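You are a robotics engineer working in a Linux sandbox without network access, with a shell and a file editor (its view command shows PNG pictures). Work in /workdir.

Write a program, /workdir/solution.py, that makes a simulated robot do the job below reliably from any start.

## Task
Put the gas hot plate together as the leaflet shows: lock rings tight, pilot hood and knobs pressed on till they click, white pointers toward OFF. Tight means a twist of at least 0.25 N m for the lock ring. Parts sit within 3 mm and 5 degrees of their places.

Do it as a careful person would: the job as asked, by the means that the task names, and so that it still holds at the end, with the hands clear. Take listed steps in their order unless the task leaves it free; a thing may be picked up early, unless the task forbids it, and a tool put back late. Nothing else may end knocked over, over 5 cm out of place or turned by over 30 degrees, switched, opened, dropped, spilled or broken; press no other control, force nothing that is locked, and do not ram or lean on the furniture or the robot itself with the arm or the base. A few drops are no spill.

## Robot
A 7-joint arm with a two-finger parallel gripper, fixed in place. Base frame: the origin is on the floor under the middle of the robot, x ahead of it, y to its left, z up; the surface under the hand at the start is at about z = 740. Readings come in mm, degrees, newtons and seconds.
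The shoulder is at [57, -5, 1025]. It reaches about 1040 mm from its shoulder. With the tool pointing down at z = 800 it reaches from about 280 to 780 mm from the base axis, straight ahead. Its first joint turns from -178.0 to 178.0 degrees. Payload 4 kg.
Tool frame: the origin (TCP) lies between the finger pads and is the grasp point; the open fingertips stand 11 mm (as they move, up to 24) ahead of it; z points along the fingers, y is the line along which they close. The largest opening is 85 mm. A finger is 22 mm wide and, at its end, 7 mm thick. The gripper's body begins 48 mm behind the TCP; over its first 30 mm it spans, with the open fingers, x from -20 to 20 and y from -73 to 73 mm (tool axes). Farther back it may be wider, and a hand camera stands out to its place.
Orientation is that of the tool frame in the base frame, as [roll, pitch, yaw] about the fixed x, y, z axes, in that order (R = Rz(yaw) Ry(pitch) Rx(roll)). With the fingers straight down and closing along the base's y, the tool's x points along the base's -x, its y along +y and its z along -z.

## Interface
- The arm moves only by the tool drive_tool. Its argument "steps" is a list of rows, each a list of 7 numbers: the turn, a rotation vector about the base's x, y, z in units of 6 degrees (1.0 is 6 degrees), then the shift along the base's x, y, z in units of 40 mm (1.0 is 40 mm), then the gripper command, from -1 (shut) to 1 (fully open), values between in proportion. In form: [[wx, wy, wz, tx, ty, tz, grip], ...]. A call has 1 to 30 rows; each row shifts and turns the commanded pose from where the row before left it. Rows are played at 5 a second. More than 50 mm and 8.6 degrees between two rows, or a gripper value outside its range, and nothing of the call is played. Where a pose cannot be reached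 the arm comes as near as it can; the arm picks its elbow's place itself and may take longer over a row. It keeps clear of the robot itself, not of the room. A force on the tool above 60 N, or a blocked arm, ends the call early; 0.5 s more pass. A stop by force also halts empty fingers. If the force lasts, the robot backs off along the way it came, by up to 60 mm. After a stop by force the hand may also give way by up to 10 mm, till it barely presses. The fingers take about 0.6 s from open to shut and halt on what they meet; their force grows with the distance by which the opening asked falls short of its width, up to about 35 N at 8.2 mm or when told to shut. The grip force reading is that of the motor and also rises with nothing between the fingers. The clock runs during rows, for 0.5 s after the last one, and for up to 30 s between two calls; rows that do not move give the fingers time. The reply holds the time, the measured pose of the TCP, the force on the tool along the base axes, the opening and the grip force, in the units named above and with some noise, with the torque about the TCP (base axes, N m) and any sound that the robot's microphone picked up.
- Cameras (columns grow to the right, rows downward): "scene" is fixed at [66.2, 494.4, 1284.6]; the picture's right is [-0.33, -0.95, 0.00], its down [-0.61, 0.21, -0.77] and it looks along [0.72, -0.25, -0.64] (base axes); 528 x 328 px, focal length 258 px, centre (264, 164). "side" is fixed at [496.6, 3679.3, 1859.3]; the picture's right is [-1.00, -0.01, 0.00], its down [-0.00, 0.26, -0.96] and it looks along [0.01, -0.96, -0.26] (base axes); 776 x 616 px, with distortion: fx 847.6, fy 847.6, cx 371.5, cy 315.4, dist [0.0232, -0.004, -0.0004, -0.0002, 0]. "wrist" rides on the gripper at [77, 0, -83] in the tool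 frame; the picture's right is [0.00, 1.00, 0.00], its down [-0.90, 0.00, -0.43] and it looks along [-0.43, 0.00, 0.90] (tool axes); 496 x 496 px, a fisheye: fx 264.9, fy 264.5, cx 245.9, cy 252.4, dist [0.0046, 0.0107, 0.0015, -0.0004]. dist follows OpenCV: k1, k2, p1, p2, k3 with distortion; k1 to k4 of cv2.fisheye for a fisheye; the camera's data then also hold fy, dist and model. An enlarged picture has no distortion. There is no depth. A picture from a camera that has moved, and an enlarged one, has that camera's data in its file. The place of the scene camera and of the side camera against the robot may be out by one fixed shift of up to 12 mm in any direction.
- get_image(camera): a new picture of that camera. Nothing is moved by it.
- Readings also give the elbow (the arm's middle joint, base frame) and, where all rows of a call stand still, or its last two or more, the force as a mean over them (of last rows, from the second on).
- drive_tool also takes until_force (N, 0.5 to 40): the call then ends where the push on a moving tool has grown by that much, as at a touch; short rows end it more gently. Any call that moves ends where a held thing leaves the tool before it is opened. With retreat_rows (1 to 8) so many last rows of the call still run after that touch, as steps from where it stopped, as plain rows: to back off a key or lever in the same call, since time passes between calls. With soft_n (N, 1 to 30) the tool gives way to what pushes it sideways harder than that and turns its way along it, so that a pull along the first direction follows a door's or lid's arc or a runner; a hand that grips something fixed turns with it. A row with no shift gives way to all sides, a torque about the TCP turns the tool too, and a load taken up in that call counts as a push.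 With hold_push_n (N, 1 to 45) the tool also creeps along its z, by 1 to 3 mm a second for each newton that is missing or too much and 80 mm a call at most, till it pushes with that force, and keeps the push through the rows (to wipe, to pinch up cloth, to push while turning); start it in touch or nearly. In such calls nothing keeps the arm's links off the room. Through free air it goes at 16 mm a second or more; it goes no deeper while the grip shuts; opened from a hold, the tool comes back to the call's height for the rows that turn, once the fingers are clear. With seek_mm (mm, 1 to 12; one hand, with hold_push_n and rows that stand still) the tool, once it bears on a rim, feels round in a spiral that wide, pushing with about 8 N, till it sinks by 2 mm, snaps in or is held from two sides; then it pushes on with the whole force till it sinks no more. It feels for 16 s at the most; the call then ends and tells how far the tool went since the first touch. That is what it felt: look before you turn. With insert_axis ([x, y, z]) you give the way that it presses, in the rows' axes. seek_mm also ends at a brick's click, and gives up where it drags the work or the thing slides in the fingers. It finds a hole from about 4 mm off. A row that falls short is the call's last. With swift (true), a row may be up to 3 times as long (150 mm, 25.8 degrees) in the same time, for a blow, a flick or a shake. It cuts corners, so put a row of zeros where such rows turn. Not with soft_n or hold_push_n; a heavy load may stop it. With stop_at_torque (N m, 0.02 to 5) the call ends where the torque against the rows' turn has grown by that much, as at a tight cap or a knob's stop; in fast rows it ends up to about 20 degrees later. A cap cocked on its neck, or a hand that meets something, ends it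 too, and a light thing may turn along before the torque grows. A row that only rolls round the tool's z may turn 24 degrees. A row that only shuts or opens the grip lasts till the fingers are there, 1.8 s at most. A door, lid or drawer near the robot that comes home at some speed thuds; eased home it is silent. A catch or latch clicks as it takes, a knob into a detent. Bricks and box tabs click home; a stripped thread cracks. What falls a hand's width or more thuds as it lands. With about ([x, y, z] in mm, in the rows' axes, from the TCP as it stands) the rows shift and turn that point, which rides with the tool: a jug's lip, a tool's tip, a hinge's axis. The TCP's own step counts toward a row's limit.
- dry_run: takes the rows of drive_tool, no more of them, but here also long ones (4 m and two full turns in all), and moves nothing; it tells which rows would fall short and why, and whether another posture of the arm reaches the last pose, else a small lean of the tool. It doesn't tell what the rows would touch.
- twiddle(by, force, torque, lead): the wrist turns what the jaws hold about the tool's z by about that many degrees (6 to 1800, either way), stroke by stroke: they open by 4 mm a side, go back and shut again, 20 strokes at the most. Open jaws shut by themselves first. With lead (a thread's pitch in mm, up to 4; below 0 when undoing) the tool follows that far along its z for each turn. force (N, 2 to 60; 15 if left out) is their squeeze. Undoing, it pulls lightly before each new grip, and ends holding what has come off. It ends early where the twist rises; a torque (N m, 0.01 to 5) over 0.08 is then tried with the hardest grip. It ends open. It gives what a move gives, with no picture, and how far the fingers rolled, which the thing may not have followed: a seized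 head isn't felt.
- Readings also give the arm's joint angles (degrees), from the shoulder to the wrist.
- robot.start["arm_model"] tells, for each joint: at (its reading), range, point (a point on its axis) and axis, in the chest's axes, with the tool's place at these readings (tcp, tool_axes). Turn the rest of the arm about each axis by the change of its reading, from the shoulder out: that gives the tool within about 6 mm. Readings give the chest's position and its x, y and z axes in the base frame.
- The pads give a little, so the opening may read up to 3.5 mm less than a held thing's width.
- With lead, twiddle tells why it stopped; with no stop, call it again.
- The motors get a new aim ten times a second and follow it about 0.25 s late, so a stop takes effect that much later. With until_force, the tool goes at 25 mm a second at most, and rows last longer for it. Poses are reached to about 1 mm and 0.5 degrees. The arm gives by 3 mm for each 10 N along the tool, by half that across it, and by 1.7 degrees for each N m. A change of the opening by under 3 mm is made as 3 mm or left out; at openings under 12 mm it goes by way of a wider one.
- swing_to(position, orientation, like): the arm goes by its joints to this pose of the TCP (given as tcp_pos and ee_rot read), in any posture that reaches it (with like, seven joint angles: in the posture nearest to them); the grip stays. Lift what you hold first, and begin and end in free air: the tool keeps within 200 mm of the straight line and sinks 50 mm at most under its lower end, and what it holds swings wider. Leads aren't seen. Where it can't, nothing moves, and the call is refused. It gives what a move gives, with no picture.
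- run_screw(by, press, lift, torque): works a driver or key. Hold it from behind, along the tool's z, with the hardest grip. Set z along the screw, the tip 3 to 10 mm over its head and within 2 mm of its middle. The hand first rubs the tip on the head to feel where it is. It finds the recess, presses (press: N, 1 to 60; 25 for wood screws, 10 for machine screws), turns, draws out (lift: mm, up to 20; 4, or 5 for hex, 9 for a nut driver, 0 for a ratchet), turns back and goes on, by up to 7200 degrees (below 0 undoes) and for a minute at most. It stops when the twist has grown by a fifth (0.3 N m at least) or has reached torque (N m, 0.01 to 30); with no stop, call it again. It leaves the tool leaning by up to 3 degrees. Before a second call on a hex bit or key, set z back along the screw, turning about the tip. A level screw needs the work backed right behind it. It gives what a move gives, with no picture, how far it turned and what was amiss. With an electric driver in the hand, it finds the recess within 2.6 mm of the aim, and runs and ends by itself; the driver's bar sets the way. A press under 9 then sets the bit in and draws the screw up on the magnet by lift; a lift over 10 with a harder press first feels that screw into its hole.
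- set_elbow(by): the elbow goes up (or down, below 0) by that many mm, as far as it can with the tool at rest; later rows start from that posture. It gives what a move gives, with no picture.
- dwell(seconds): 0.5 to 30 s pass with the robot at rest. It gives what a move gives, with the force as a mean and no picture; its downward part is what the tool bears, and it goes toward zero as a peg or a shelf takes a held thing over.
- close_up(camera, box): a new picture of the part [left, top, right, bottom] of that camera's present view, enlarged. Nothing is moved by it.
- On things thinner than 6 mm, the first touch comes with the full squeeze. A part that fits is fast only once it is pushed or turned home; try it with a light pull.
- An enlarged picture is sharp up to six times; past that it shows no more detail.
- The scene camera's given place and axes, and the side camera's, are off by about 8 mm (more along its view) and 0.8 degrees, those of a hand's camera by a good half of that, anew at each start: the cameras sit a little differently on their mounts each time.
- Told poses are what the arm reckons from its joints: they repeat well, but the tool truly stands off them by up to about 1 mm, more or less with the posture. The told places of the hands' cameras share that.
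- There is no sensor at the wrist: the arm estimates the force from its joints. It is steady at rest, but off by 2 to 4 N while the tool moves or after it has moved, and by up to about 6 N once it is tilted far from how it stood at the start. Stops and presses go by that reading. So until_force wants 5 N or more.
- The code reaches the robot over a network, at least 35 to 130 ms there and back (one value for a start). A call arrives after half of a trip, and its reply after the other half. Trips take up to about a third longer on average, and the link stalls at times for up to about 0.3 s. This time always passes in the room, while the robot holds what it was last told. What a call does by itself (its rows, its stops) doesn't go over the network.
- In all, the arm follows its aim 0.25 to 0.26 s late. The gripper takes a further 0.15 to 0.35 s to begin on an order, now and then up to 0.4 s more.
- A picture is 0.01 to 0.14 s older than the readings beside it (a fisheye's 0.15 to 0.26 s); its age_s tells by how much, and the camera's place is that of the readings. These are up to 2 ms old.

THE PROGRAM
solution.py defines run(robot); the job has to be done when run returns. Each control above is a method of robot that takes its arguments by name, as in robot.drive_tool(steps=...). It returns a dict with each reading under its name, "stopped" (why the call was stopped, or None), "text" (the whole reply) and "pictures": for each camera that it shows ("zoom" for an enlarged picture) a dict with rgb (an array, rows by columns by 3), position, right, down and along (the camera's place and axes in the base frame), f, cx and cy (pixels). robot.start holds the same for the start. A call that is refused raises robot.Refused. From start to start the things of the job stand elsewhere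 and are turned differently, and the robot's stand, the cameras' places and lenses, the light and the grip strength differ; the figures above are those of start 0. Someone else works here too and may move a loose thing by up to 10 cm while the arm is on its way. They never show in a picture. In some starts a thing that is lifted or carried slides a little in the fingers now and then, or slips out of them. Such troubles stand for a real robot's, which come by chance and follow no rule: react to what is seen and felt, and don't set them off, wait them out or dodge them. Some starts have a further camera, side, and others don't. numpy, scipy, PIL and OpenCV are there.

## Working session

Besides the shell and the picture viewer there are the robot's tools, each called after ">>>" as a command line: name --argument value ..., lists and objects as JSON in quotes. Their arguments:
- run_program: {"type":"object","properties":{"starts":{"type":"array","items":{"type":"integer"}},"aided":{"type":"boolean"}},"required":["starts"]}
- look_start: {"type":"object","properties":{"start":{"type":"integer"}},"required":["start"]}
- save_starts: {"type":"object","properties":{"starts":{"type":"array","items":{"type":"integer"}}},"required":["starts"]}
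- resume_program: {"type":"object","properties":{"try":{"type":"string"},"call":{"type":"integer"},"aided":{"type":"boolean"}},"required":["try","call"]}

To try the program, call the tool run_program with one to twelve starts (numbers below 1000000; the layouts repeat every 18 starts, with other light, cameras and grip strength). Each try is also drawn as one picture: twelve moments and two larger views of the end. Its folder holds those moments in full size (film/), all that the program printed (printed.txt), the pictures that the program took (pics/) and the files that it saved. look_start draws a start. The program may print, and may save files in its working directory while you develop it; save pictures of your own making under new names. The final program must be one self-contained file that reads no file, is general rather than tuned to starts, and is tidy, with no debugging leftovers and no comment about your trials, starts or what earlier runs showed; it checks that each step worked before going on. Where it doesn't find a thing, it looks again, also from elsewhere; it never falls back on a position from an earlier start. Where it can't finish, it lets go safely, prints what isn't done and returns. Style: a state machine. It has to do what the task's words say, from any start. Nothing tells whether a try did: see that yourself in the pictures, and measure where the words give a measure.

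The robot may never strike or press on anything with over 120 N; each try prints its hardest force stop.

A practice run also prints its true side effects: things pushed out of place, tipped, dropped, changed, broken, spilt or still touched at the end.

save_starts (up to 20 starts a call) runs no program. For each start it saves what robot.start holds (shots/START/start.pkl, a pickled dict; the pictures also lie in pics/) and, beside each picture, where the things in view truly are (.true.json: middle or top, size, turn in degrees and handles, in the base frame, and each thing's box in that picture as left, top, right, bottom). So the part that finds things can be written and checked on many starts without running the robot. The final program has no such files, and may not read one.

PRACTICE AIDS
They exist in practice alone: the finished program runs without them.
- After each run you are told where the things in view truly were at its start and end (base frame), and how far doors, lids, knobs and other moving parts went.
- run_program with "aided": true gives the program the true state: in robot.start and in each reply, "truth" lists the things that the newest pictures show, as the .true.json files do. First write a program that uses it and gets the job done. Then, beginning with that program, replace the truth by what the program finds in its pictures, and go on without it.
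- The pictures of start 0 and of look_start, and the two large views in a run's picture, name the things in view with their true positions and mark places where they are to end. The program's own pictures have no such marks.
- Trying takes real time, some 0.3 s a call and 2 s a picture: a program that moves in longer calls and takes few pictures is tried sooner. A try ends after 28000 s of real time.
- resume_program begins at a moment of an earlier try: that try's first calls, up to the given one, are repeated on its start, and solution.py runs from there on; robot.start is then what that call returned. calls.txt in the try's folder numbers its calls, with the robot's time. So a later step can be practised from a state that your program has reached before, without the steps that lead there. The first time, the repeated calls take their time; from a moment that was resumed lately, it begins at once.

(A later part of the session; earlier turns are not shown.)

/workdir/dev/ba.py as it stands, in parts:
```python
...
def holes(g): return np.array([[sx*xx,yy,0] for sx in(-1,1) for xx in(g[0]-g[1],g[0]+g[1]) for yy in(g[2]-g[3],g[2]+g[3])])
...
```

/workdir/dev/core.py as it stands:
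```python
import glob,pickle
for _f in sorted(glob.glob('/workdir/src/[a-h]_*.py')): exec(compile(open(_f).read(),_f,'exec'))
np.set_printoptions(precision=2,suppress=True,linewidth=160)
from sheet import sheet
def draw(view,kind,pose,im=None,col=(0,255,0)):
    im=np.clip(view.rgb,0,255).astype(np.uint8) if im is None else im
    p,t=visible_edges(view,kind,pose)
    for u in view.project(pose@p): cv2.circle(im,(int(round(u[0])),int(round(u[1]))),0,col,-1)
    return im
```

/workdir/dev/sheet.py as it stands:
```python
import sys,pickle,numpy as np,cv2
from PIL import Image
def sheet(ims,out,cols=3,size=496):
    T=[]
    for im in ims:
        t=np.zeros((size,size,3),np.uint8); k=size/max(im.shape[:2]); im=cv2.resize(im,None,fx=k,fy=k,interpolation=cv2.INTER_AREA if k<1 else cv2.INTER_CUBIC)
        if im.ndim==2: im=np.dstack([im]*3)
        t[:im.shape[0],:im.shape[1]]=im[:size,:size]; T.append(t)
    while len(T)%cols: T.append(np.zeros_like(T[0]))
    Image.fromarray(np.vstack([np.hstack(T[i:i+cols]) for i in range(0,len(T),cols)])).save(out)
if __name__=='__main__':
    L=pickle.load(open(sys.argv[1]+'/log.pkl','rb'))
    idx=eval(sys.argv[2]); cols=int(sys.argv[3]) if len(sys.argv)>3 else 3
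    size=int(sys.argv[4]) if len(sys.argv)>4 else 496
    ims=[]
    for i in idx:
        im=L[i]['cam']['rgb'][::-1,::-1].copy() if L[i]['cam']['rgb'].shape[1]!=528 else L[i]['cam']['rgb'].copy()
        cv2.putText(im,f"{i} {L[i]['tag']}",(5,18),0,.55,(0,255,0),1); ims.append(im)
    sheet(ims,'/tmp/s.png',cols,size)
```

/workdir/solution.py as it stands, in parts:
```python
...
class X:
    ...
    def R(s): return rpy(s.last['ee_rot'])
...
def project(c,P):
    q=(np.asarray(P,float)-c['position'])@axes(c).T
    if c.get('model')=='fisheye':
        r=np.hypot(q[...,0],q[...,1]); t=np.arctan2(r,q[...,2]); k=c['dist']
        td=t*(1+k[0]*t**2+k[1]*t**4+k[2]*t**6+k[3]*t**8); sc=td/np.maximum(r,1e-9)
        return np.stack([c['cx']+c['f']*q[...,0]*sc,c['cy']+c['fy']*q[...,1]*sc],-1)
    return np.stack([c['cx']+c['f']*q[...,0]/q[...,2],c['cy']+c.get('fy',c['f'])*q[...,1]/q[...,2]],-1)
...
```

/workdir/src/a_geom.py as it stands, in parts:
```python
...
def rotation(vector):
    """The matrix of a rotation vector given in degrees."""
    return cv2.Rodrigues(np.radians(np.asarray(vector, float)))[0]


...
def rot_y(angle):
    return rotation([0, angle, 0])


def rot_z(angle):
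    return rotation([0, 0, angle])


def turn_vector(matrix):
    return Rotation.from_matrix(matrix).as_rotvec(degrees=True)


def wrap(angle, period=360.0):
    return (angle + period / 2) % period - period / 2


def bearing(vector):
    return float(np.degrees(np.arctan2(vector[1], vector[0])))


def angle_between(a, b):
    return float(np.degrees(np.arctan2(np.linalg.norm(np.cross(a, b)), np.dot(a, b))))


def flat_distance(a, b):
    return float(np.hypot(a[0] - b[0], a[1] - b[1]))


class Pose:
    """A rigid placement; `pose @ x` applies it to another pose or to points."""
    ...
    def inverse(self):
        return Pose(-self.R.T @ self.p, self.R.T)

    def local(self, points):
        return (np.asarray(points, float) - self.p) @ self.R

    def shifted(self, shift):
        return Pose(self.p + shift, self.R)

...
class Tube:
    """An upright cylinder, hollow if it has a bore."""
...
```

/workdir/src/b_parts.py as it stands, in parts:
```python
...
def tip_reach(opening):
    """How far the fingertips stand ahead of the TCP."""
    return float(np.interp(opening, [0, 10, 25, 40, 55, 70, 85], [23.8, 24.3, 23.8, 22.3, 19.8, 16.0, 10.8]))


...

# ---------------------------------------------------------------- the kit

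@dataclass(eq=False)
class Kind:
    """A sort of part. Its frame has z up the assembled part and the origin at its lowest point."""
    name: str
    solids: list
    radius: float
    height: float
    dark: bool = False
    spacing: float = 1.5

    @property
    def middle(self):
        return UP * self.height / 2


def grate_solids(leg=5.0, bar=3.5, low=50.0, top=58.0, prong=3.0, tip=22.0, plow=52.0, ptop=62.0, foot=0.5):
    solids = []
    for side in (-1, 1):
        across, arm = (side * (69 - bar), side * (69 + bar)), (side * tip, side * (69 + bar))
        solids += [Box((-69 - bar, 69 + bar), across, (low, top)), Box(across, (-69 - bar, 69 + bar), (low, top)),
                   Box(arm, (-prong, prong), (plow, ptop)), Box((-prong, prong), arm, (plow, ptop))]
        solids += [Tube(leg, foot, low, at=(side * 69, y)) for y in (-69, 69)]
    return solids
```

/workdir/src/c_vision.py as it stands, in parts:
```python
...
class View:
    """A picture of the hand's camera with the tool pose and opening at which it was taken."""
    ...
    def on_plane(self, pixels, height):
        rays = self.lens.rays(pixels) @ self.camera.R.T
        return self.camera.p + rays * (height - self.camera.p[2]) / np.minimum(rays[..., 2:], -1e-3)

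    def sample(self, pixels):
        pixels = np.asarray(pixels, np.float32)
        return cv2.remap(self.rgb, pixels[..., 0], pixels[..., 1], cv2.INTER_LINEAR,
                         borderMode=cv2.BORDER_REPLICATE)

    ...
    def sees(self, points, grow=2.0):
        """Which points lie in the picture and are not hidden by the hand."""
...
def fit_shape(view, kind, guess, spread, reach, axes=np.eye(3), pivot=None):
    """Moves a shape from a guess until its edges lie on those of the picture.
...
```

```bash
cd /workdir/src; python3 - <<'EOF'
s=open('b_parts.py').read()
s=s[:s.index('# ---------------------------------------------------------------- the kit')]
s+='''# ---------------------------------------------------------------- the kit

@dataclass(eq=False)
class Kind:
    """A sort of part. Its frame has z up the assembled part and the origin at its lowest point."""
    name: str
    solids: list
    radius: float
    height: float
    colour: str = "grey"
    width: float = 0.0        # between the jaws
    tips: float = 0.0         # height of the fingertips in the grasp
    symmetry: float = 0.0     # the turn that maps it on itself; 0 for any
    spacing: float = 1.5      # between the edge points that are looked for

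    @property
    def dark(self):
        return self.colour == "dark"

    @property
    def middle(self):
        return UP * self.height / 2


def grate_solids():
    solids, whole = [], (-72.75, 72.75)
    for side in (-1, 1):
        bar, prong = (side * 65.25, side * 72.75), (side * 22.7, side * 72.75)
        solids += [Box(whole, bar, (48.1, 56.2)), Box(bar, whole, (48.1, 56.2)),
                   Box(prong, (-3.25, 3.25), (52.3, 62)), Box((-3.25, 3.25), prong, (52.3, 62))]
        solids += [Tube(4.8, 1.5, 48.1, at=(side * 69, y)) for y in (-69, 69)]
    return solids


def head_kind(name, radius, spigot):
    return Kind(name, [Tube(radius, 12, 24, bore=8.5), Tube(spigot, 0, 16)], radius, 24,
                width=2 * radius, tips=11.5)


def cap_kind(name, radius):
    return Kind(name, [Tube(radius, 7.2, 14.4), Tube(8, 0, 7.2)], radius, 15, "dark", 2 * radius, 7.0)


HOOD = Kind("pilot hood", [Tube(9, 0, 19, bore=4.4), Tube(7, 15, 22)], 9, 22, width=18, tips=8, spacing=0.7)
BOWL = Kind("drip bowl", [Tube(60.9, 0.5, 17, bore=58.2), Tube(60.9, 0.5, 3, bore=17.6)], 61, 17,
            "dark", 2.7, 5.0, spacing=2.5)
RING = Kind("lock ring", [Tube(24, 0, 12, bore=17.3)], 24, 12, "brass", 48, 2.0)
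LARGE_HEAD, SMALL_HEAD = head_kind("large burner head", 28, 12), head_kind("small burner head", 21, 8.5)
LARGE_CAP, SMALL_CAP = cap_kind("large burner cap", 29), cap_kind("small burner cap", 22)
GRATE = Kind("pan grate", grate_solids(), 104, 62, "dark", 7, 52.5, 90, 2.5)
KNOB = Kind("gas knob", [Tube(18, 0, 13.6), Box((-5.7, 5.7), (-16.3, 16.3), (13, 26.7))], 18, 27,
            "red", 36, 3.0, 360, 1.0)

# The plate's frame: origin under the pilot pin on the top face, the knobs on the side of -y.
PLATE_HEIGHT = 68.0
BURNER_X = 92.0
STEM_Y = -112.0
HOLE_RADIUS = 5.5
HOLES = np.array([[side * BURNER_X + x, y, 0] for side in (-1, 1) for x in (-69, 69) for y in (-69, 69)], float)
PLATE_TOP = Kind("hot plate", [Box((-180, 180), (-142, 88), (-1, 0))], 230, 0, spacing=4)
PLATE_SOLIDS = [Box((-180, 180), (-142, 88), (-PLATE_HEIGHT, 0)), Box((-180, 180), (88, 102), (-PLATE_HEIGHT, -20)),
                Tube(4, 0, 18), Tube(9, 0, 4),
                *(Tube(17, 0, 24, at=(side * BURNER_X, 0)) for side in (-1, 1)),
                *(Tube(3, 0, 14, at=(side * BURNER_X, STEM_Y)) for side in (-1, 1))]


'''
open('b_parts.py','w').write(s)
EOF
cat > d_plate.py <<'EOF'
# ---------------------------------------------------------------- the plate and the camera's mount

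def plan_view(view, centre, half, step):
    """The picture as seen from above on the level of `centre`, and each pixel's place."""
    ticks = np.arange(-half, half + step / 2, step)
    points = centre + np.stack([*np.meshgrid(ticks, ticks), np.zeros((len(ticks),) * 2)], -1)
    return view.sample(view.project(points)), points


def dark_spots(view, centre, half, step):
    """Centres of the round dark spots that are as large as the plate's holes."""
    image, points = plan_view(view, centre, half, step)
    grey = image.mean(2)
    size = int(16 / step) | 1
    ground = cv2.morphologyEx(grey, cv2.MORPH_CLOSE, cv2.getStructuringElement(cv2.MORPH_ELLIPSE, (size, size)))
    darkest = cv2.erode(grey, np.ones((size, size), np.uint8))
    mask = (grey < (ground + darkest) / 2) & (darkest < 0.62 * ground) & (ground > 55)
    count, labels, stats, _ = cv2.connectedComponentsWithStats(mask.astype(np.uint8))
    spots = []
    for index in range(1, count):
        wide, high, area = stats[index, 2] * step, stats[index, 3] * step, stats[index, 4] * step ** 2
        slack = 1.5 + step
        if max(abs(wide - 2 * HOLE_RADIUS), abs(high - 2 * HOLE_RADIUS)) <= slack and area > 0.68 * wide * high:
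            spots.append(points[labels == index].mean(0))
    return np.array(spots).reshape(-1, 3)


def find_plate(view, height):
    """The plate's pose from the pattern of its holes, or None."""
    ahead = view.on_plane(view.lens.centre - [0, 60], height)
    spots = dark_spots(view, ahead, 380, 1.0)
    best, best_count = None, 5
    for a, b in combinations(spots, 2):
        for i, j in combinations(range(len(HOLES)), 2):
            length = np.linalg.norm(HOLES[j] - HOLES[i])
            if length > 100 and abs(np.linalg.norm(b - a) / length - 1) < 0.06:
                turn = rot_z(bearing(b - a) - bearing(HOLES[j] - HOLES[i]))
                pose = Pose((a + b) / 2 - turn @ (HOLES[i] + HOLES[j]) / 2, turn)
                gaps = np.linalg.norm((pose @ HOLES)[:, None] - spots, axis=2).min(1)
                count = np.sum(gaps < 9) - gaps[gaps < 9].mean() / 9
                if count > best_count:
                    best, best_count = pose, count
    return best


def hole_sightings(view, plate, slack):
    """Pairs of a hole (plate frame) and the pixel at which it shows."""
    sightings = []
    for hole in HOLES[view.sees(plate @ HOLES, HOLE_RADIUS)]:
        spots = dark_spots(view, plate @ hole, slack + 10, 0.25)
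        if len(spots) == 1 and flat_distance(spots[0], plate @ hole) < slack:
            sightings.append((hole, view.project(spots[0])))
    return sightings


def plate_moved(plate, change):
    return Pose(plate.p + change[:3], rot_z(change[3]) @ plate.R)


def calibrate(views, plate, mount, height):
    """Refines the camera's mount and the plate's pose; `height` is that of its top, as felt."""
    def mount_moved(change):
        return Pose(mount.p + change[:3], rotation(change[3:]) @ mount.R)

    x, sightings, misses = np.zeros(10), [], np.ones(1)
    for slack in (18, 5):
        for view in views:
            view.camera = view.tool @ mount_moved(x[:6])
        sightings = [(view, *seen) for view in views
                     for seen in hole_sightings(view, plate_moved(plate, x[6:]), slack)]
        if len(sightings) < 20:
            return None

        def residuals(values):
            new_mount, new_plate = mount_moved(values[:6]), plate_moved(plate, values[6:])
            return np.concatenate([view.lens.project((view.tool @ new_mount).local(new_plate @ hole)) - pixel
                                   for view, hole, pixel in sightings] + [np.full(8, new_plate.p[2] - height)])

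        result = least_squares(residuals, x, loss="soft_l1", f_scale=0.5)
        x, misses = result.x, result.fun
    return (mount_moved(x[:6]), plate_moved(plate, x[6:])) if np.median(np.abs(misses)) < 0.8 else None


def face_plate(views, plate):
    """Of the two poses that fit the holes, the one whose outline the pictures bear out."""
    def support(pose):
        fits = [fit_shape(view, PLATE_TOP, pose, np.zeros(6), 1.0) for view in views]
        return sum(fit.support * fit.count for fit in fits) / max(1, sum(fit.count for fit in fits))

    return max((plate, plate @ Pose(R=rot_z(180))), key=support)


def track_plate(view, plate, slack=5.0):
    """The plate's pose as this very picture shows it, or None if too few holes are seen."""
    sightings = hole_sightings(view, plate, slack)
    if len(sightings) < 2:
        return None

    def residuals(change):
        pose = plate_moved(plate, change)
        return np.concatenate([view.project(pose @ hole) - pixel for hole, pixel in sightings]
                              + [change * [0.02, 0.02, 0.3, 0.1]])

    result = least_squares(residuals, np.zeros(4), loss="soft_l1", f_scale=0.5)
    return plate_moved(plate, result.x) if np.median(np.abs(result.fun[:-4])) < 1.0 else None


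EOF
cat > f_arm.py <<'EOF'
# ---------------------------------------------------------------- the arm

OPEN = 85.0
FLIP = np.diag([1.0, -1.0, -1.0])


def tool_axes(yaw, lean=0.0):
    """Fingers down with the camera toward `yaw`, then leaned so that they point that way."""
    return rot_z(yaw) @ rot_y(-lean) @ FLIP


class Trouble(Exception):
    """A step did not go as it should; the state machine looks again."""


class Reach:
    """What the arm can reach with its elbow up."""

    def __init__(self, start):
        model = start["arm_model"]
        chest = Pose(start["chest position"], np.array(start["chest axes"]).T)
        points = chest @ np.array(model["point"])
        self.shoulder = np.array([*points[0, :2], points[1, 2]])
        self.upper = np.linalg.norm(points[3] - points[1])
        self.fore = np.linalg.norm(points[5] - points[3])
        self.hand = np.linalg.norm(chest @ np.array(model["tcp"]) - points[5])
        self.longest = self.upper + self.fore - 4

    def wrist(self, tool):
        return tool.p - self.hand * tool.R[:, 2] - self.shoulder

    def azimuth(self, point):
        return bearing(point - self.shoulder)

    def point(self, azimuth, radius, height):
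        return np.array([*(self.shoulder + rot_z(azimuth) @ [radius, 0, 0])[:2], height])

    def polar(self, tool):
        """The wrist's azimuth and radius, the TCP's height, the lean about two axes, and the roll."""
        wrist = self.wrist(tool)
        axes = rot_z(-bearing(wrist)) @ tool.R
        swing = np.cross(-UP, axes[:, 2])
        lean = swing * angle_between(-UP, axes[:, 2]) / max(np.linalg.norm(swing), 1e-9)
        roll = bearing(rotation(-lean) @ axes[:, 0])
        return np.array([bearing(wrist), np.hypot(*wrist[:2]), tool.p[2], lean[0], lean[1], roll])

    def from_polar(self, values):
        azimuth, radius, height, sideways, inward, roll = values
        axes = rot_z(azimuth) @ rotation([sideways, inward, 0]) @ rot_z(roll) @ FLIP
        return Pose(self.point(azimuth, radius, height) + self.hand * axes[:, 2] * [1, 1, 0], axes)

    def joints(self, tool):
        """Near joint angles for a pose, good enough to choose a posture by."""
        wrist, polar = self.wrist(tool), self.polar(tool)
        span = min(np.linalg.norm(wrist), self.longest)
        bend = np.degrees(np.arccos(np.clip((span ** 2 - self.upper ** 2 - self.fore ** 2)
                                            / (2 * self.upper * self.fore), -1, 1)))
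        lift = angle_between(UP, wrist) - bearing(rot_z(bend) @ [self.fore, 0, 0] + [self.upper, 0, 0])
        return np.array([polar[0], lift, 0, bend, 0, 180 + polar[4] - lift - bend, polar[5]])

    def allows(self, tool, margin=0.0):
        if not 290 < np.linalg.norm(self.wrist(tool)) < self.longest - margin:
            return False
        joints = self.joints(tool)
        return abs(joints[5]) < 108 and abs(joints[6]) < 160 and abs(joints[0]) < 125

    def drawn_in(self, tool, margin=12.0):
        """The pose, moved toward the robot as far as it takes to be within reach."""
        wrist = self.wrist(tool)
        excess = np.hypot(*wrist[:2]) - np.sqrt(max((self.longest - margin) ** 2 - wrist[2] ** 2, 0))
        return tool.shifted(rot_z(bearing(wrist)) @ [-max(excess, 0), 0, 0])


class Arm:
    """The robot's controls in terms of poses. `aim` is the commanded pose, `tool` the measured one."""

    def __init__(self, robot):
        self.robot, self.reply = robot, robot.start
        self.reach = Reach(robot.start)
        self.aim = self.tool
        self.asked = min(OPEN, self.opening)
        self.mount = NOMINAL_MOUNT
        self.lens = None
        self.heard = ""

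    @property
    def tool(self):
        return Pose(self.reply["tcp_pos"], Rotation.from_euler("xyz", self.reply["ee_rot"], degrees=True).as_matrix())

    @property
    def opening(self):
        return float(self.reply["width"])

    def call(self, control, **arguments):
        self.reply = getattr(self.robot, control)(**arguments)
        self.heard += self.reply["text"]
        return self.reply["stopped"]

    def play(self, poses, **options):
        """Drives through the poses; returns why it was stopped, or None."""
        for first in range(0, len(poses), 30):
            rows, before = [], self.aim
            for pose in poses[first:first + 30]:
                row = [*turn_vector(pose.R @ self.aim.R.T) / 6, *(pose.p - self.aim.p) / 40, self.asked / 42.5 - 1]
                rows.append([float(value) for value in row])
                self.aim = pose
            stopped = self.call("drive_tool", steps=rows, **options)
            way = self.aim.p - before.p
            if "hold_push_n" in options or "soft_n" in options or (stopped and "row's line" not in stopped):
                self.aim = self.tool
            elif stopped:
                share = (self.tool.p - before.p) @ way / max(way @ way, 1e-9)
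                self.aim = Pose(before.p + share * way, self.aim.R)
            if stopped:
                return stopped
        return None

    def line(self, goal, step=25.0, **options):
        """A straight move, eased at both ends unless it feels its way."""
        start, turn = self.aim, turn_vector(goal.R @ self.aim.R.T)
        count = int(np.ceil(max(np.linalg.norm(goal.p - start.p) / step, np.linalg.norm(turn) / 5, 1)))
        shares = np.linspace(0, 1, count + 1)[1:] if options or count < 2 else eased(count)
        return self.play([Pose(start.p + s * (goal.p - start.p), rotation(s * turn) @ start.R) for s in shares],
                         **options)

    def move(self, goal, step=25.0):
        stopped = self.line(goal, step)
        if stopped or np.linalg.norm(self.tool.p - goal.p) > 6:
            raise Trouble(f"the arm fell short ({stopped})")

    def swing(self, goal):
        euler = Rotation.from_matrix(goal.R).as_euler("xyz", degrees=True)
        try:
            stopped = self.call("swing_to", position=goal.p.tolist(), orientation=euler.tolist(),
                                like=self.reach.joints(goal).tolist())
        except self.robot.Refused as refusal:
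            raise Trouble(f"no way to a pose ({refusal})")
        self.aim = self.tool if stopped else goal
        if stopped:
            raise Trouble(f"the arm fell short ({stopped})")

    def arc(self, goal):
        """A move through free air around the robot that keeps the last joint off its stops."""
        start, end = self.reach.polar(self.aim), self.reach.polar(goal)
        joints = self.reply["joint angles"]
        if max(abs(joints[2]), abs(joints[4]), abs(joints[6] - start[5])) > 75:
            return self.swing(goal)
        probes = [self.reach.from_polar(start + s * (end - start)) for s in np.linspace(0, 1, 21)]
        pace = max(max(np.linalg.norm(b.p - a.p) / 36, np.linalg.norm(turn_vector(b.R @ a.R.T)) / 7.5)
                   for a, b in zip(probes, probes[1:]))
        path = [self.reach.from_polar(start + s * (end - start)) for s in eased(int(20 * pace) + 1)]
        stopped = self.play([self.reach.drawn_in(pose, 0) for pose in path])
        if stopped and "force" in stopped:
            raise Trouble(f"the arm met something ({stopped})")
        if stopped or np.linalg.norm(self.tool.p - goal.p) > 6:
            self.swing(goal)

    def grip(self, opening):
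        self.asked = float(np.clip(opening, 0, OPEN))
        self.play([self.aim])

    def rest(self, seconds=0.5):
        self.call("dwell", seconds=seconds)

    def look(self):
        self.call("get_image", camera="wrist")
        view = View(self.reply["pictures"]["wrist"], self.tool, self.opening, self.mount)
        self.lens = view.lens
        return view

    def zoom(self, point, radius):
        """An enlarged picture of a ball around the point."""
        ball = point + radius * np.vstack([np.eye(3), -np.eye(3)]) @ (self.tool @ self.mount).R.T
        pixels = self.lens.project((self.tool @ self.mount).local(ball))
        size = 2 * self.lens.centre.mean()
        low, high = np.clip(pixels.min(0), 0, size - 40), np.clip(pixels.max(0), 40, size - 4)
        high = np.maximum(high, low + 30)
        self.call("close_up", camera="wrist", box=[int(v) for v in (*low, *high)])
        return View(self.reply["pictures"]["zoom"], self.tool, self.opening, self.mount)


def eased(count):
    """Shares of a way in steps of 1 / count at most, which start and end slowly."""
    speeds = np.r_[1 / 3, 2 / 3, np.ones(max(count - 2, 0)), 2 / 3, 1 / 3]
    return np.cumsum(speeds) / speeds.sum()


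EOF
cat > g_plan.py <<'EOF'
# ---------------------------------------------------------------- grasps

def grasp_pose(kind, pose, yaw, lean, table):
    """The tool's pose that takes a part at rest, with the camera toward `yaw` and the given lean."""
    axes = tool_axes(yaw, lean)
    along, across = rot_z(yaw)[:, 0], rot_z(yaw)[:, 1]
    low_side = -np.sign(lean)
    spot, floor = pose @ kind.middle, pose.p[2] + kind.tips
    if kind is HOOD and pose.tilt > 45:
        spot, floor = spot - along * lean / 8, table + 1.5
    offset = 8.8 * min(1.0, abs(lean) / 30)
    floor += (11 - offset) * abs(np.sin(np.radians(lean)))
    tip = np.array([low_side * offset, 0, tip_reach(kind.width)])
    return Pose([spot[0], spot[1], floor] - axes @ tip, axes), along, across


EOF
cat > /workdir/dev/dbg.py <<'EOF'

# ---- development hooks
import pickle, time
_out=open('out.txt','w'); _log=[]
np.set_printoptions(precision=2,suppress=True,linewidth=200)
def log(*a): print(*a,file=_out,flush=True)
_SKIP=('clock','tcp_pos','ee_rot','ft_force','ft_torque','width','gripper_force','joint angles','elbow','chest position','chest axes',"joints allow a turn about the tool's z of")
_call=Arm.call; _n=[0]; _calls=open('trace.txt','w')
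def _dcall(self,control,**a):
    r=_call(self,control,**a); l=self.reply; _n[0]+=1
    opt={k:v for k,v in a.items() if k not in('steps','camera','position','orientation','like')}
    self.line_=' '.join(str(v) for v in (f'#{_n[0]}',control,len(a.get('steps',[])) or '',opt or '',l.get('clock'),l.get('tcp_pos'),l.get('ee_rot'),'F',l.get('ft_force'),'T',l.get('ft_torque'),'w',l.get('width'),l.get('gripper_force'),*[x for x in l['text'].split('\n') if x.split(':')[0] not in _SKIP and 'times; it has' not in x]))
    print(self.line_,'q',l.get('joint angles'),file=_calls,flush=True)
    for k,c in (l.get('pictures') or {}).items():
        c=dict(c); c['jpg']=cv2.imencode('.png',c.pop('rgb'))[1]
        with open('log.pkl','ab') as f: pickle.dump(dict(n=_n[0],i=len(_log),tag=getattr(self,'tag',''),cam=c,p=self.tool.p,R=self.tool.R,w=self.opening,mount=(self.mount.p,self.mount.R),truth=l.get('truth')),f)
        _log.append(_n[0])
    return r
Arm.call=_dcall
def P_(p): return f'{p.p} yaw {p.yaw:.1f} tilt {p.tilt:.1f}'
EOF
cat > /workdir/dev/e5.py <<'EOF'
def truth(r,name): return [t for t in r['truth'] if t['name']==name]
def aim_camera(arm,point,dist,axes,pixel=(0,-.25)):
    mount=arm.mount; d=axes@mount.R@np.array([pixel[0],pixel[1],1.]); d/=np.linalg.norm(d)
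    return arm.reach.drawn_in(Pose(point-d*dist-axes@mount.p,axes))
def setup(arm):
    t=truth(arm.robot.start,'gas hot plate')[0]; az=arm.reach.azimuth(np.array(t['centre']))
    arm.swing(Pose(arm.reach.point(az,560,1000),tool_axes(az,15))); arm.rest(); v=arm.look(); plate=find_plate(v,808); views=[v]
    plate=face_plate(views,plate); log('plate',P_(plate))
    for psi,lean,d in ((120,0,215),(60,15,240),(0,0,200),(-60,15,240),(-120,0,215)):
        arm.arc(aim_camera(arm,plate.p,d,tool_axes(az,lean)@rot_z(-psi),(0,-.1))); arm.rest(); views.append(arm.look())
    spot=plate@[0,-100*np.sign((plate.R[:,1])@rot_z(az)[:,0])*(1 if plate.R[:,1]@rot_z(az)[:,0]>0 else .4),0]
    arm.asked=20; arm.arc(Pose(spot+[0,0,70],tool_axes(az))); arm.move(Pose(spot+[0,0,35],tool_axes(az))); arm.line(Pose(spot+[0,0,10],tool_axes(az)),2,until_force=6); log(arm.line_)
    h=arm.tool.p[2]-tip_reach(arm.opening); arm.move(Pose(spot+[0,0,80],tool_axes(az)))
    arm.mount,plate=calibrate(views,plate,arm.mount,h); log('cal',h,P_(plate),arm.mount.p-NOMINAL_MOUNT.p,turn_vector(arm.mount.R@NOMINAL_MOUNT.R.T))
    for v in views: p=track_plate(v,plate); log('   ',p.p-plate.p,p.yaw-plate.yaw)
    return plate,az
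def travel(arm,goal,z=905):
    if arm.aim.p[2]<z: arm.move(arm.reach.drawn_in(Pose([*arm.aim.p[:2],z],arm.aim.R)))
    arm.arc(arm.reach.drawn_in(Pose([*goal.p[:2],max(z,goal.p[2])],goal.R))); arm.move(goal)
def pick(arm,kind,pose,yaw,lean,table,off=(0,0,0),pre=14):
    def G(pose):
        g,al,ac=grasp_pose(kind,pose,yaw,lean,table); return g.shifted(al*off[0]+ac*off[1]+UP*off[2])
    arm.asked=85; g=G(pose); travel(arm,g.shifted(-g.R[:,2]*(60 if kind.radius<50 else 110))); arm.rest(); arm.tag='pre '+kind.name
    v=arm.zoom(pose@kind.middle,kind.radius+15); f=fit_shape(v,kind,pose,[5,5,1,0,0,5 if kind.symmetry or kind is HOOD else 0],3); log(kind.name,'seen',P_(f.pose),f.support,f.count,f.pose.p-pose.p)
    if f.support>.4: pose=Pose([*f.pose.p[:2],pose.p[2]],f.pose.R)
    g=G(pose); arm.asked=kind.width+pre; arm.move(g.shifted(-g.R[:,2]*25)); arm.line(g,4,until_force=8); log(arm.line_); arm.grip(0); arm.rest(); log(arm.line_); hold=arm.tool.inverse()@pose
    F=np.array(arm.reply['ft_force']); arm.move(arm.aim.shifted(UP*40),10); arm.rest(); log(arm.line_)
    return inhand(arm,kind,hold)
def inhand(arm,kind,hold):
    pose=arm.tool@hold; arm.tag='held '+kind.name; v=arm.zoom(pose@kind.middle,kind.radius+12)
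    f=fit_shape(v,kind,pose,[3,.7,2,1 if kind.radius<50 else 3,4,3 if kind.symmetry else .5],3,arm.tool.R,arm.tool@[0,0,18]); new=arm.tool.inverse()@f.pose
    log('   held',new@kind.middle-hold@kind.middle,turn_vector(new.R@hold.R.T),round(f.support,2),f.count,'tilt',f.pose.tilt)
    return new if f.support>.4 else hold
def place(arm,kind,hold,plate,seat,yawturn,entry,force=8):
    def goal(hold,plate):
        g=plate@Pose(seat,rot_z(yawturn(hold)))@hold.inverse(); return g
    travel(arm,goal(hold,plate).shifted(UP*(entry+8)),z=900+(entry if kind is GRATE else 0)*5); arm.rest(); hold=inhand(arm,kind,hold)
    arm.tag='hover'; p=track_plate(arm.look(),plate)
    if p is not None: log('   plate',p.p-plate.p,p.yaw-plate.yaw); plate=Pose([*p.p[:2],plate.p[2]],p.R)
    g=goal(hold,plate); arm.move(g.shifted(UP*(entry+3))); log('   err',arm.tool.p-arm.aim.p)
    arm.line(g.shifted(-UP*4),2,until_force=force); log(arm.line_); log('   left',plate.local((arm.tool@hold).p)-seat)
    return hold,g
def release(arm,kind,extra=12):
    arm.grip(kind.width+extra); arm.move(arm.reach.drawn_in(arm.aim.shifted(-arm.aim.R[:,2]*50))); arm.rest(); arm.tag='after'; arm.look()
def run(robot):
    arm=Arm(robot); plate,az=setup(arm); table=plate.p[2]-68
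    T=lambda k,i=0:(lambda t:Pose([*t['centre'][:2],table],rot_z(t['yaw'])))(truth(robot.start,k.name)[i])
    def facing(psi,seat): return lambda hold: arm.reach.azimuth(plate@seat)+psi-plate.yaw-bearing(hold.inverse().R[:,1])-90
    # hood
    t=T(HOOD); hood=Pose(t.p+UP*9+t.R[:,0]*11,t.R@rot_y(-90))
    hold=pick(arm,HOOD,hood,t.yaw+180,-35,table)
    seat=np.array([0,0,4.]); hold,g=place(arm,HOOD,hold,plate,seat,facing(0,seat),14)
    arm.line(g.shifted(-UP*8),1,until_force=32); log(arm.line_); log('   left',plate.local((arm.tool@hold).p)-seat); hold=inhand(arm,HOOD,hold); log('   left',plate.local((arm.tool@hold).p)-seat); release(arm,HOOD)
    for i,side in ((0,-1),(1,1)):
        t=T(BOWL,i); a=arm.reach.azimuth(t.p); hold=pick(arm,BOWL,t,a+90*side,0,table,(0,59.5*side,0),18)
        seat=np.array([92.*side,0,0]); hold,g=place(arm,BOWL,hold,plate,seat,facing(90*side,seat),24); release(arm,BOWL)
    for i,side in ((0,-1),(1,1)):
        t=T(RING,i); hold=pick(arm,RING,t,arm.reach.azimuth(t.p),0,table)
        seat=np.array([92.*side,0,3]); hold,g=place(arm,RING,hold,plate,seat,facing(0,seat),21)
        for k in range(4):
            arm.call('twiddle',by=720,force=15,torque=.35,lead=2); log(arm.line_); arm.aim=arm.tool; arm.asked=arm.opening
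            arm.tag='twid'; v=arm.zoom(plate@seat+UP*10,40); f=fit_shape(v,RING,Pose([*(plate@seat)[:2],(arm.tool@hold).p[2]]),[1,1,4,2,2,0],3); log('   ring',plate.local(f.pose.p),f.pose.tilt,f.support)
            if 'twist' in arm.reply['text']: break
        release(arm,RING)
    for kind,side,z,entry in ((LARGE_HEAD,-1,12,12),(SMALL_HEAD,1,12,12),(LARGE_CAP,-1,29,7),(SMALL_CAP,1,29,7)):
        t=T(kind); hold=pick(arm,kind,t,arm.reach.azimuth(t.p),0,table)
        seat=np.array([92.*side,0,z]); hold,g=place(arm,kind,hold,plate,seat,facing(0,seat),entry); release(arm,kind)
    for i,side in ((0,-1),(1,1)):
        t=T(GRATE,i); a=arm.reach.azimuth(t.p); yaw=a+wrap(t.yaw-a,90); hold=pick(arm,GRATE,t,yaw,0,table,(-34,0,0),20)
        seat=np.array([92.*side,0,-6]); hold,g=place(arm,GRATE,hold,plate,seat,lambda h:90*round(facing(0,seat)(h)/90),6); release(arm,GRATE)
    for i,side in ((0,-1),(1,1)):
        t=T(KNOB,i); a=arm.reach.azimuth(t.p); hold=pick(arm,KNOB,t,t.yaw+90,0,table)
        seat=np.array([92.*side,-112,2]); hold,g=place(arm,KNOB,hold,plate,seat,lambda h:0,12)
        arm.line(g.shifted(-UP*8),1,until_force=32); log(arm.line_); log('   left',plate.local((arm.tool@hold).p)-seat); hold=inhand(arm,KNOB,hold); log('   left',plate.local((arm.tool@hold).p)-seat); release(arm,KNOB)
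EOF
cat > /workdir/dev/build.sh <<'EOF'
#!/bin/bash
cd /workdir; cat src/[a-z]_*.py > solution.py; for f in "$@"; do cat dev/$f >> solution.py; done; python3 -m py_compile solution.py
EOF
chmod +x ../dev/build.sh; ../dev/build.sh dbg.py e5.py; cd ../dev; cat > /tmp/a.py <<'EOF'
import sys,time; sys.path.insert(0,'/workdir/dev')
from core import *
for s in (0,1,4,10):
    L=pickle.load(open(f'/workdir/runs/005_start{s}/log.pkl','rb')); V=[View(l['cam'],Pose(l['p'],l['R']),85,NOMINAL_MOUNT) for l in L]
    t=time.time(); p=find_plate(V[0],808); t1=time.time()-t
    m,p=calibrate([V[i] for i in (0,7,5,1,11,13)],p,NOMINAL_MOUNT,808); t2=time.time()-t
    p=face_plate(V[:2],p)
    print(p.p,p.yaw,m.p,t1,t2,[[round(fit_shape(v,PLATE_TOP,q,np.zeros(6),1).support,2) for q in (p,p@Pose(R=rot_z(180)))] for v in V[:2]])
    print(p.local(fit_shape(V[1],PLATE_TOP,p,[3,3,0,0,0,0],4).pose.p))
EOF
python3 /tmp/a.py
```

```text
[709.7   47.99 808.  ] 93.94059802278466 [ 76.97   0.21 -85.76] 0.17277812957763672 1.678912878036499 [[0.41, 0.41], [0.51, 0.47]]
[ 0.03 -0.9   0.  ]
[619.99  -3.02 808.  ] 89.7541626930424 [ 70.83   4.86 -79.4 ] 0.14989948272705078 1.6682016849517822 [[0.48, 0.39], [0.42, 0.39]]
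[0.14 0.91 0.  ]
[721.14 -10.99 808.  ] 85.73214512612431 [ 77.01   2.85 -78.66] 0.11086249351501465 1.6678433418273926 [[0.49, 0.45], [0.47, 0.33]]
[0.12 1.73 0.  ]
[ 499.1  -451.14  808.  ] -140.20904001307545 [ 81.59   3.4  -84.57] 0.10449504852294922 1.609128713607788 [[0.53, 0.31], [0.52, 0.37]]
[-0.54 -1.94  0.  ]
```

```bash
cd /workdir; ls; ls src dev runs; wc -l src/*.py dev/*.py; nproc; free -g
```

```text
__pycache__
dev
pics
runs
shots
solution.py
src
start0
dev:
ba.pkl
ba.py
build.sh
core.py
dbg.py
e1.py
e2.py
e3.py
e4.py
e5.py
meas.py
meas2.py
sheet.py
xlib.py

runs:
001_start0
003_start0
004_start0
005_start0
005_start1
005_start10
005_start4
006_start1

src:
a_geom.py
b_parts.py
c_vision.py
d_plate.py
f_arm.py
g_plan.py
  184 src/a_geom.py
   96 src/b_parts.py
  159 src/c_vision.py
  107 src/d_plate.py
  187 src/f_arm.py
   16 src/g_plan.py
   39 dev/ba.py
    9 dev/core.py
   20 dev/dbg.py
   15 dev/e1.py
   12 dev/e2.py
   14 dev/e3.py
   24 dev/e4.py
   74 dev/e5.py
   58 dev/meas.py
   40 dev/meas2.py
   19 dev/sheet.py
  108 dev/xlib.py
 1181 total
2
               total        used        free      shared  buff/cache   available
Mem:               3           0           3           0           0           3
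Swap:              0           0           0
```

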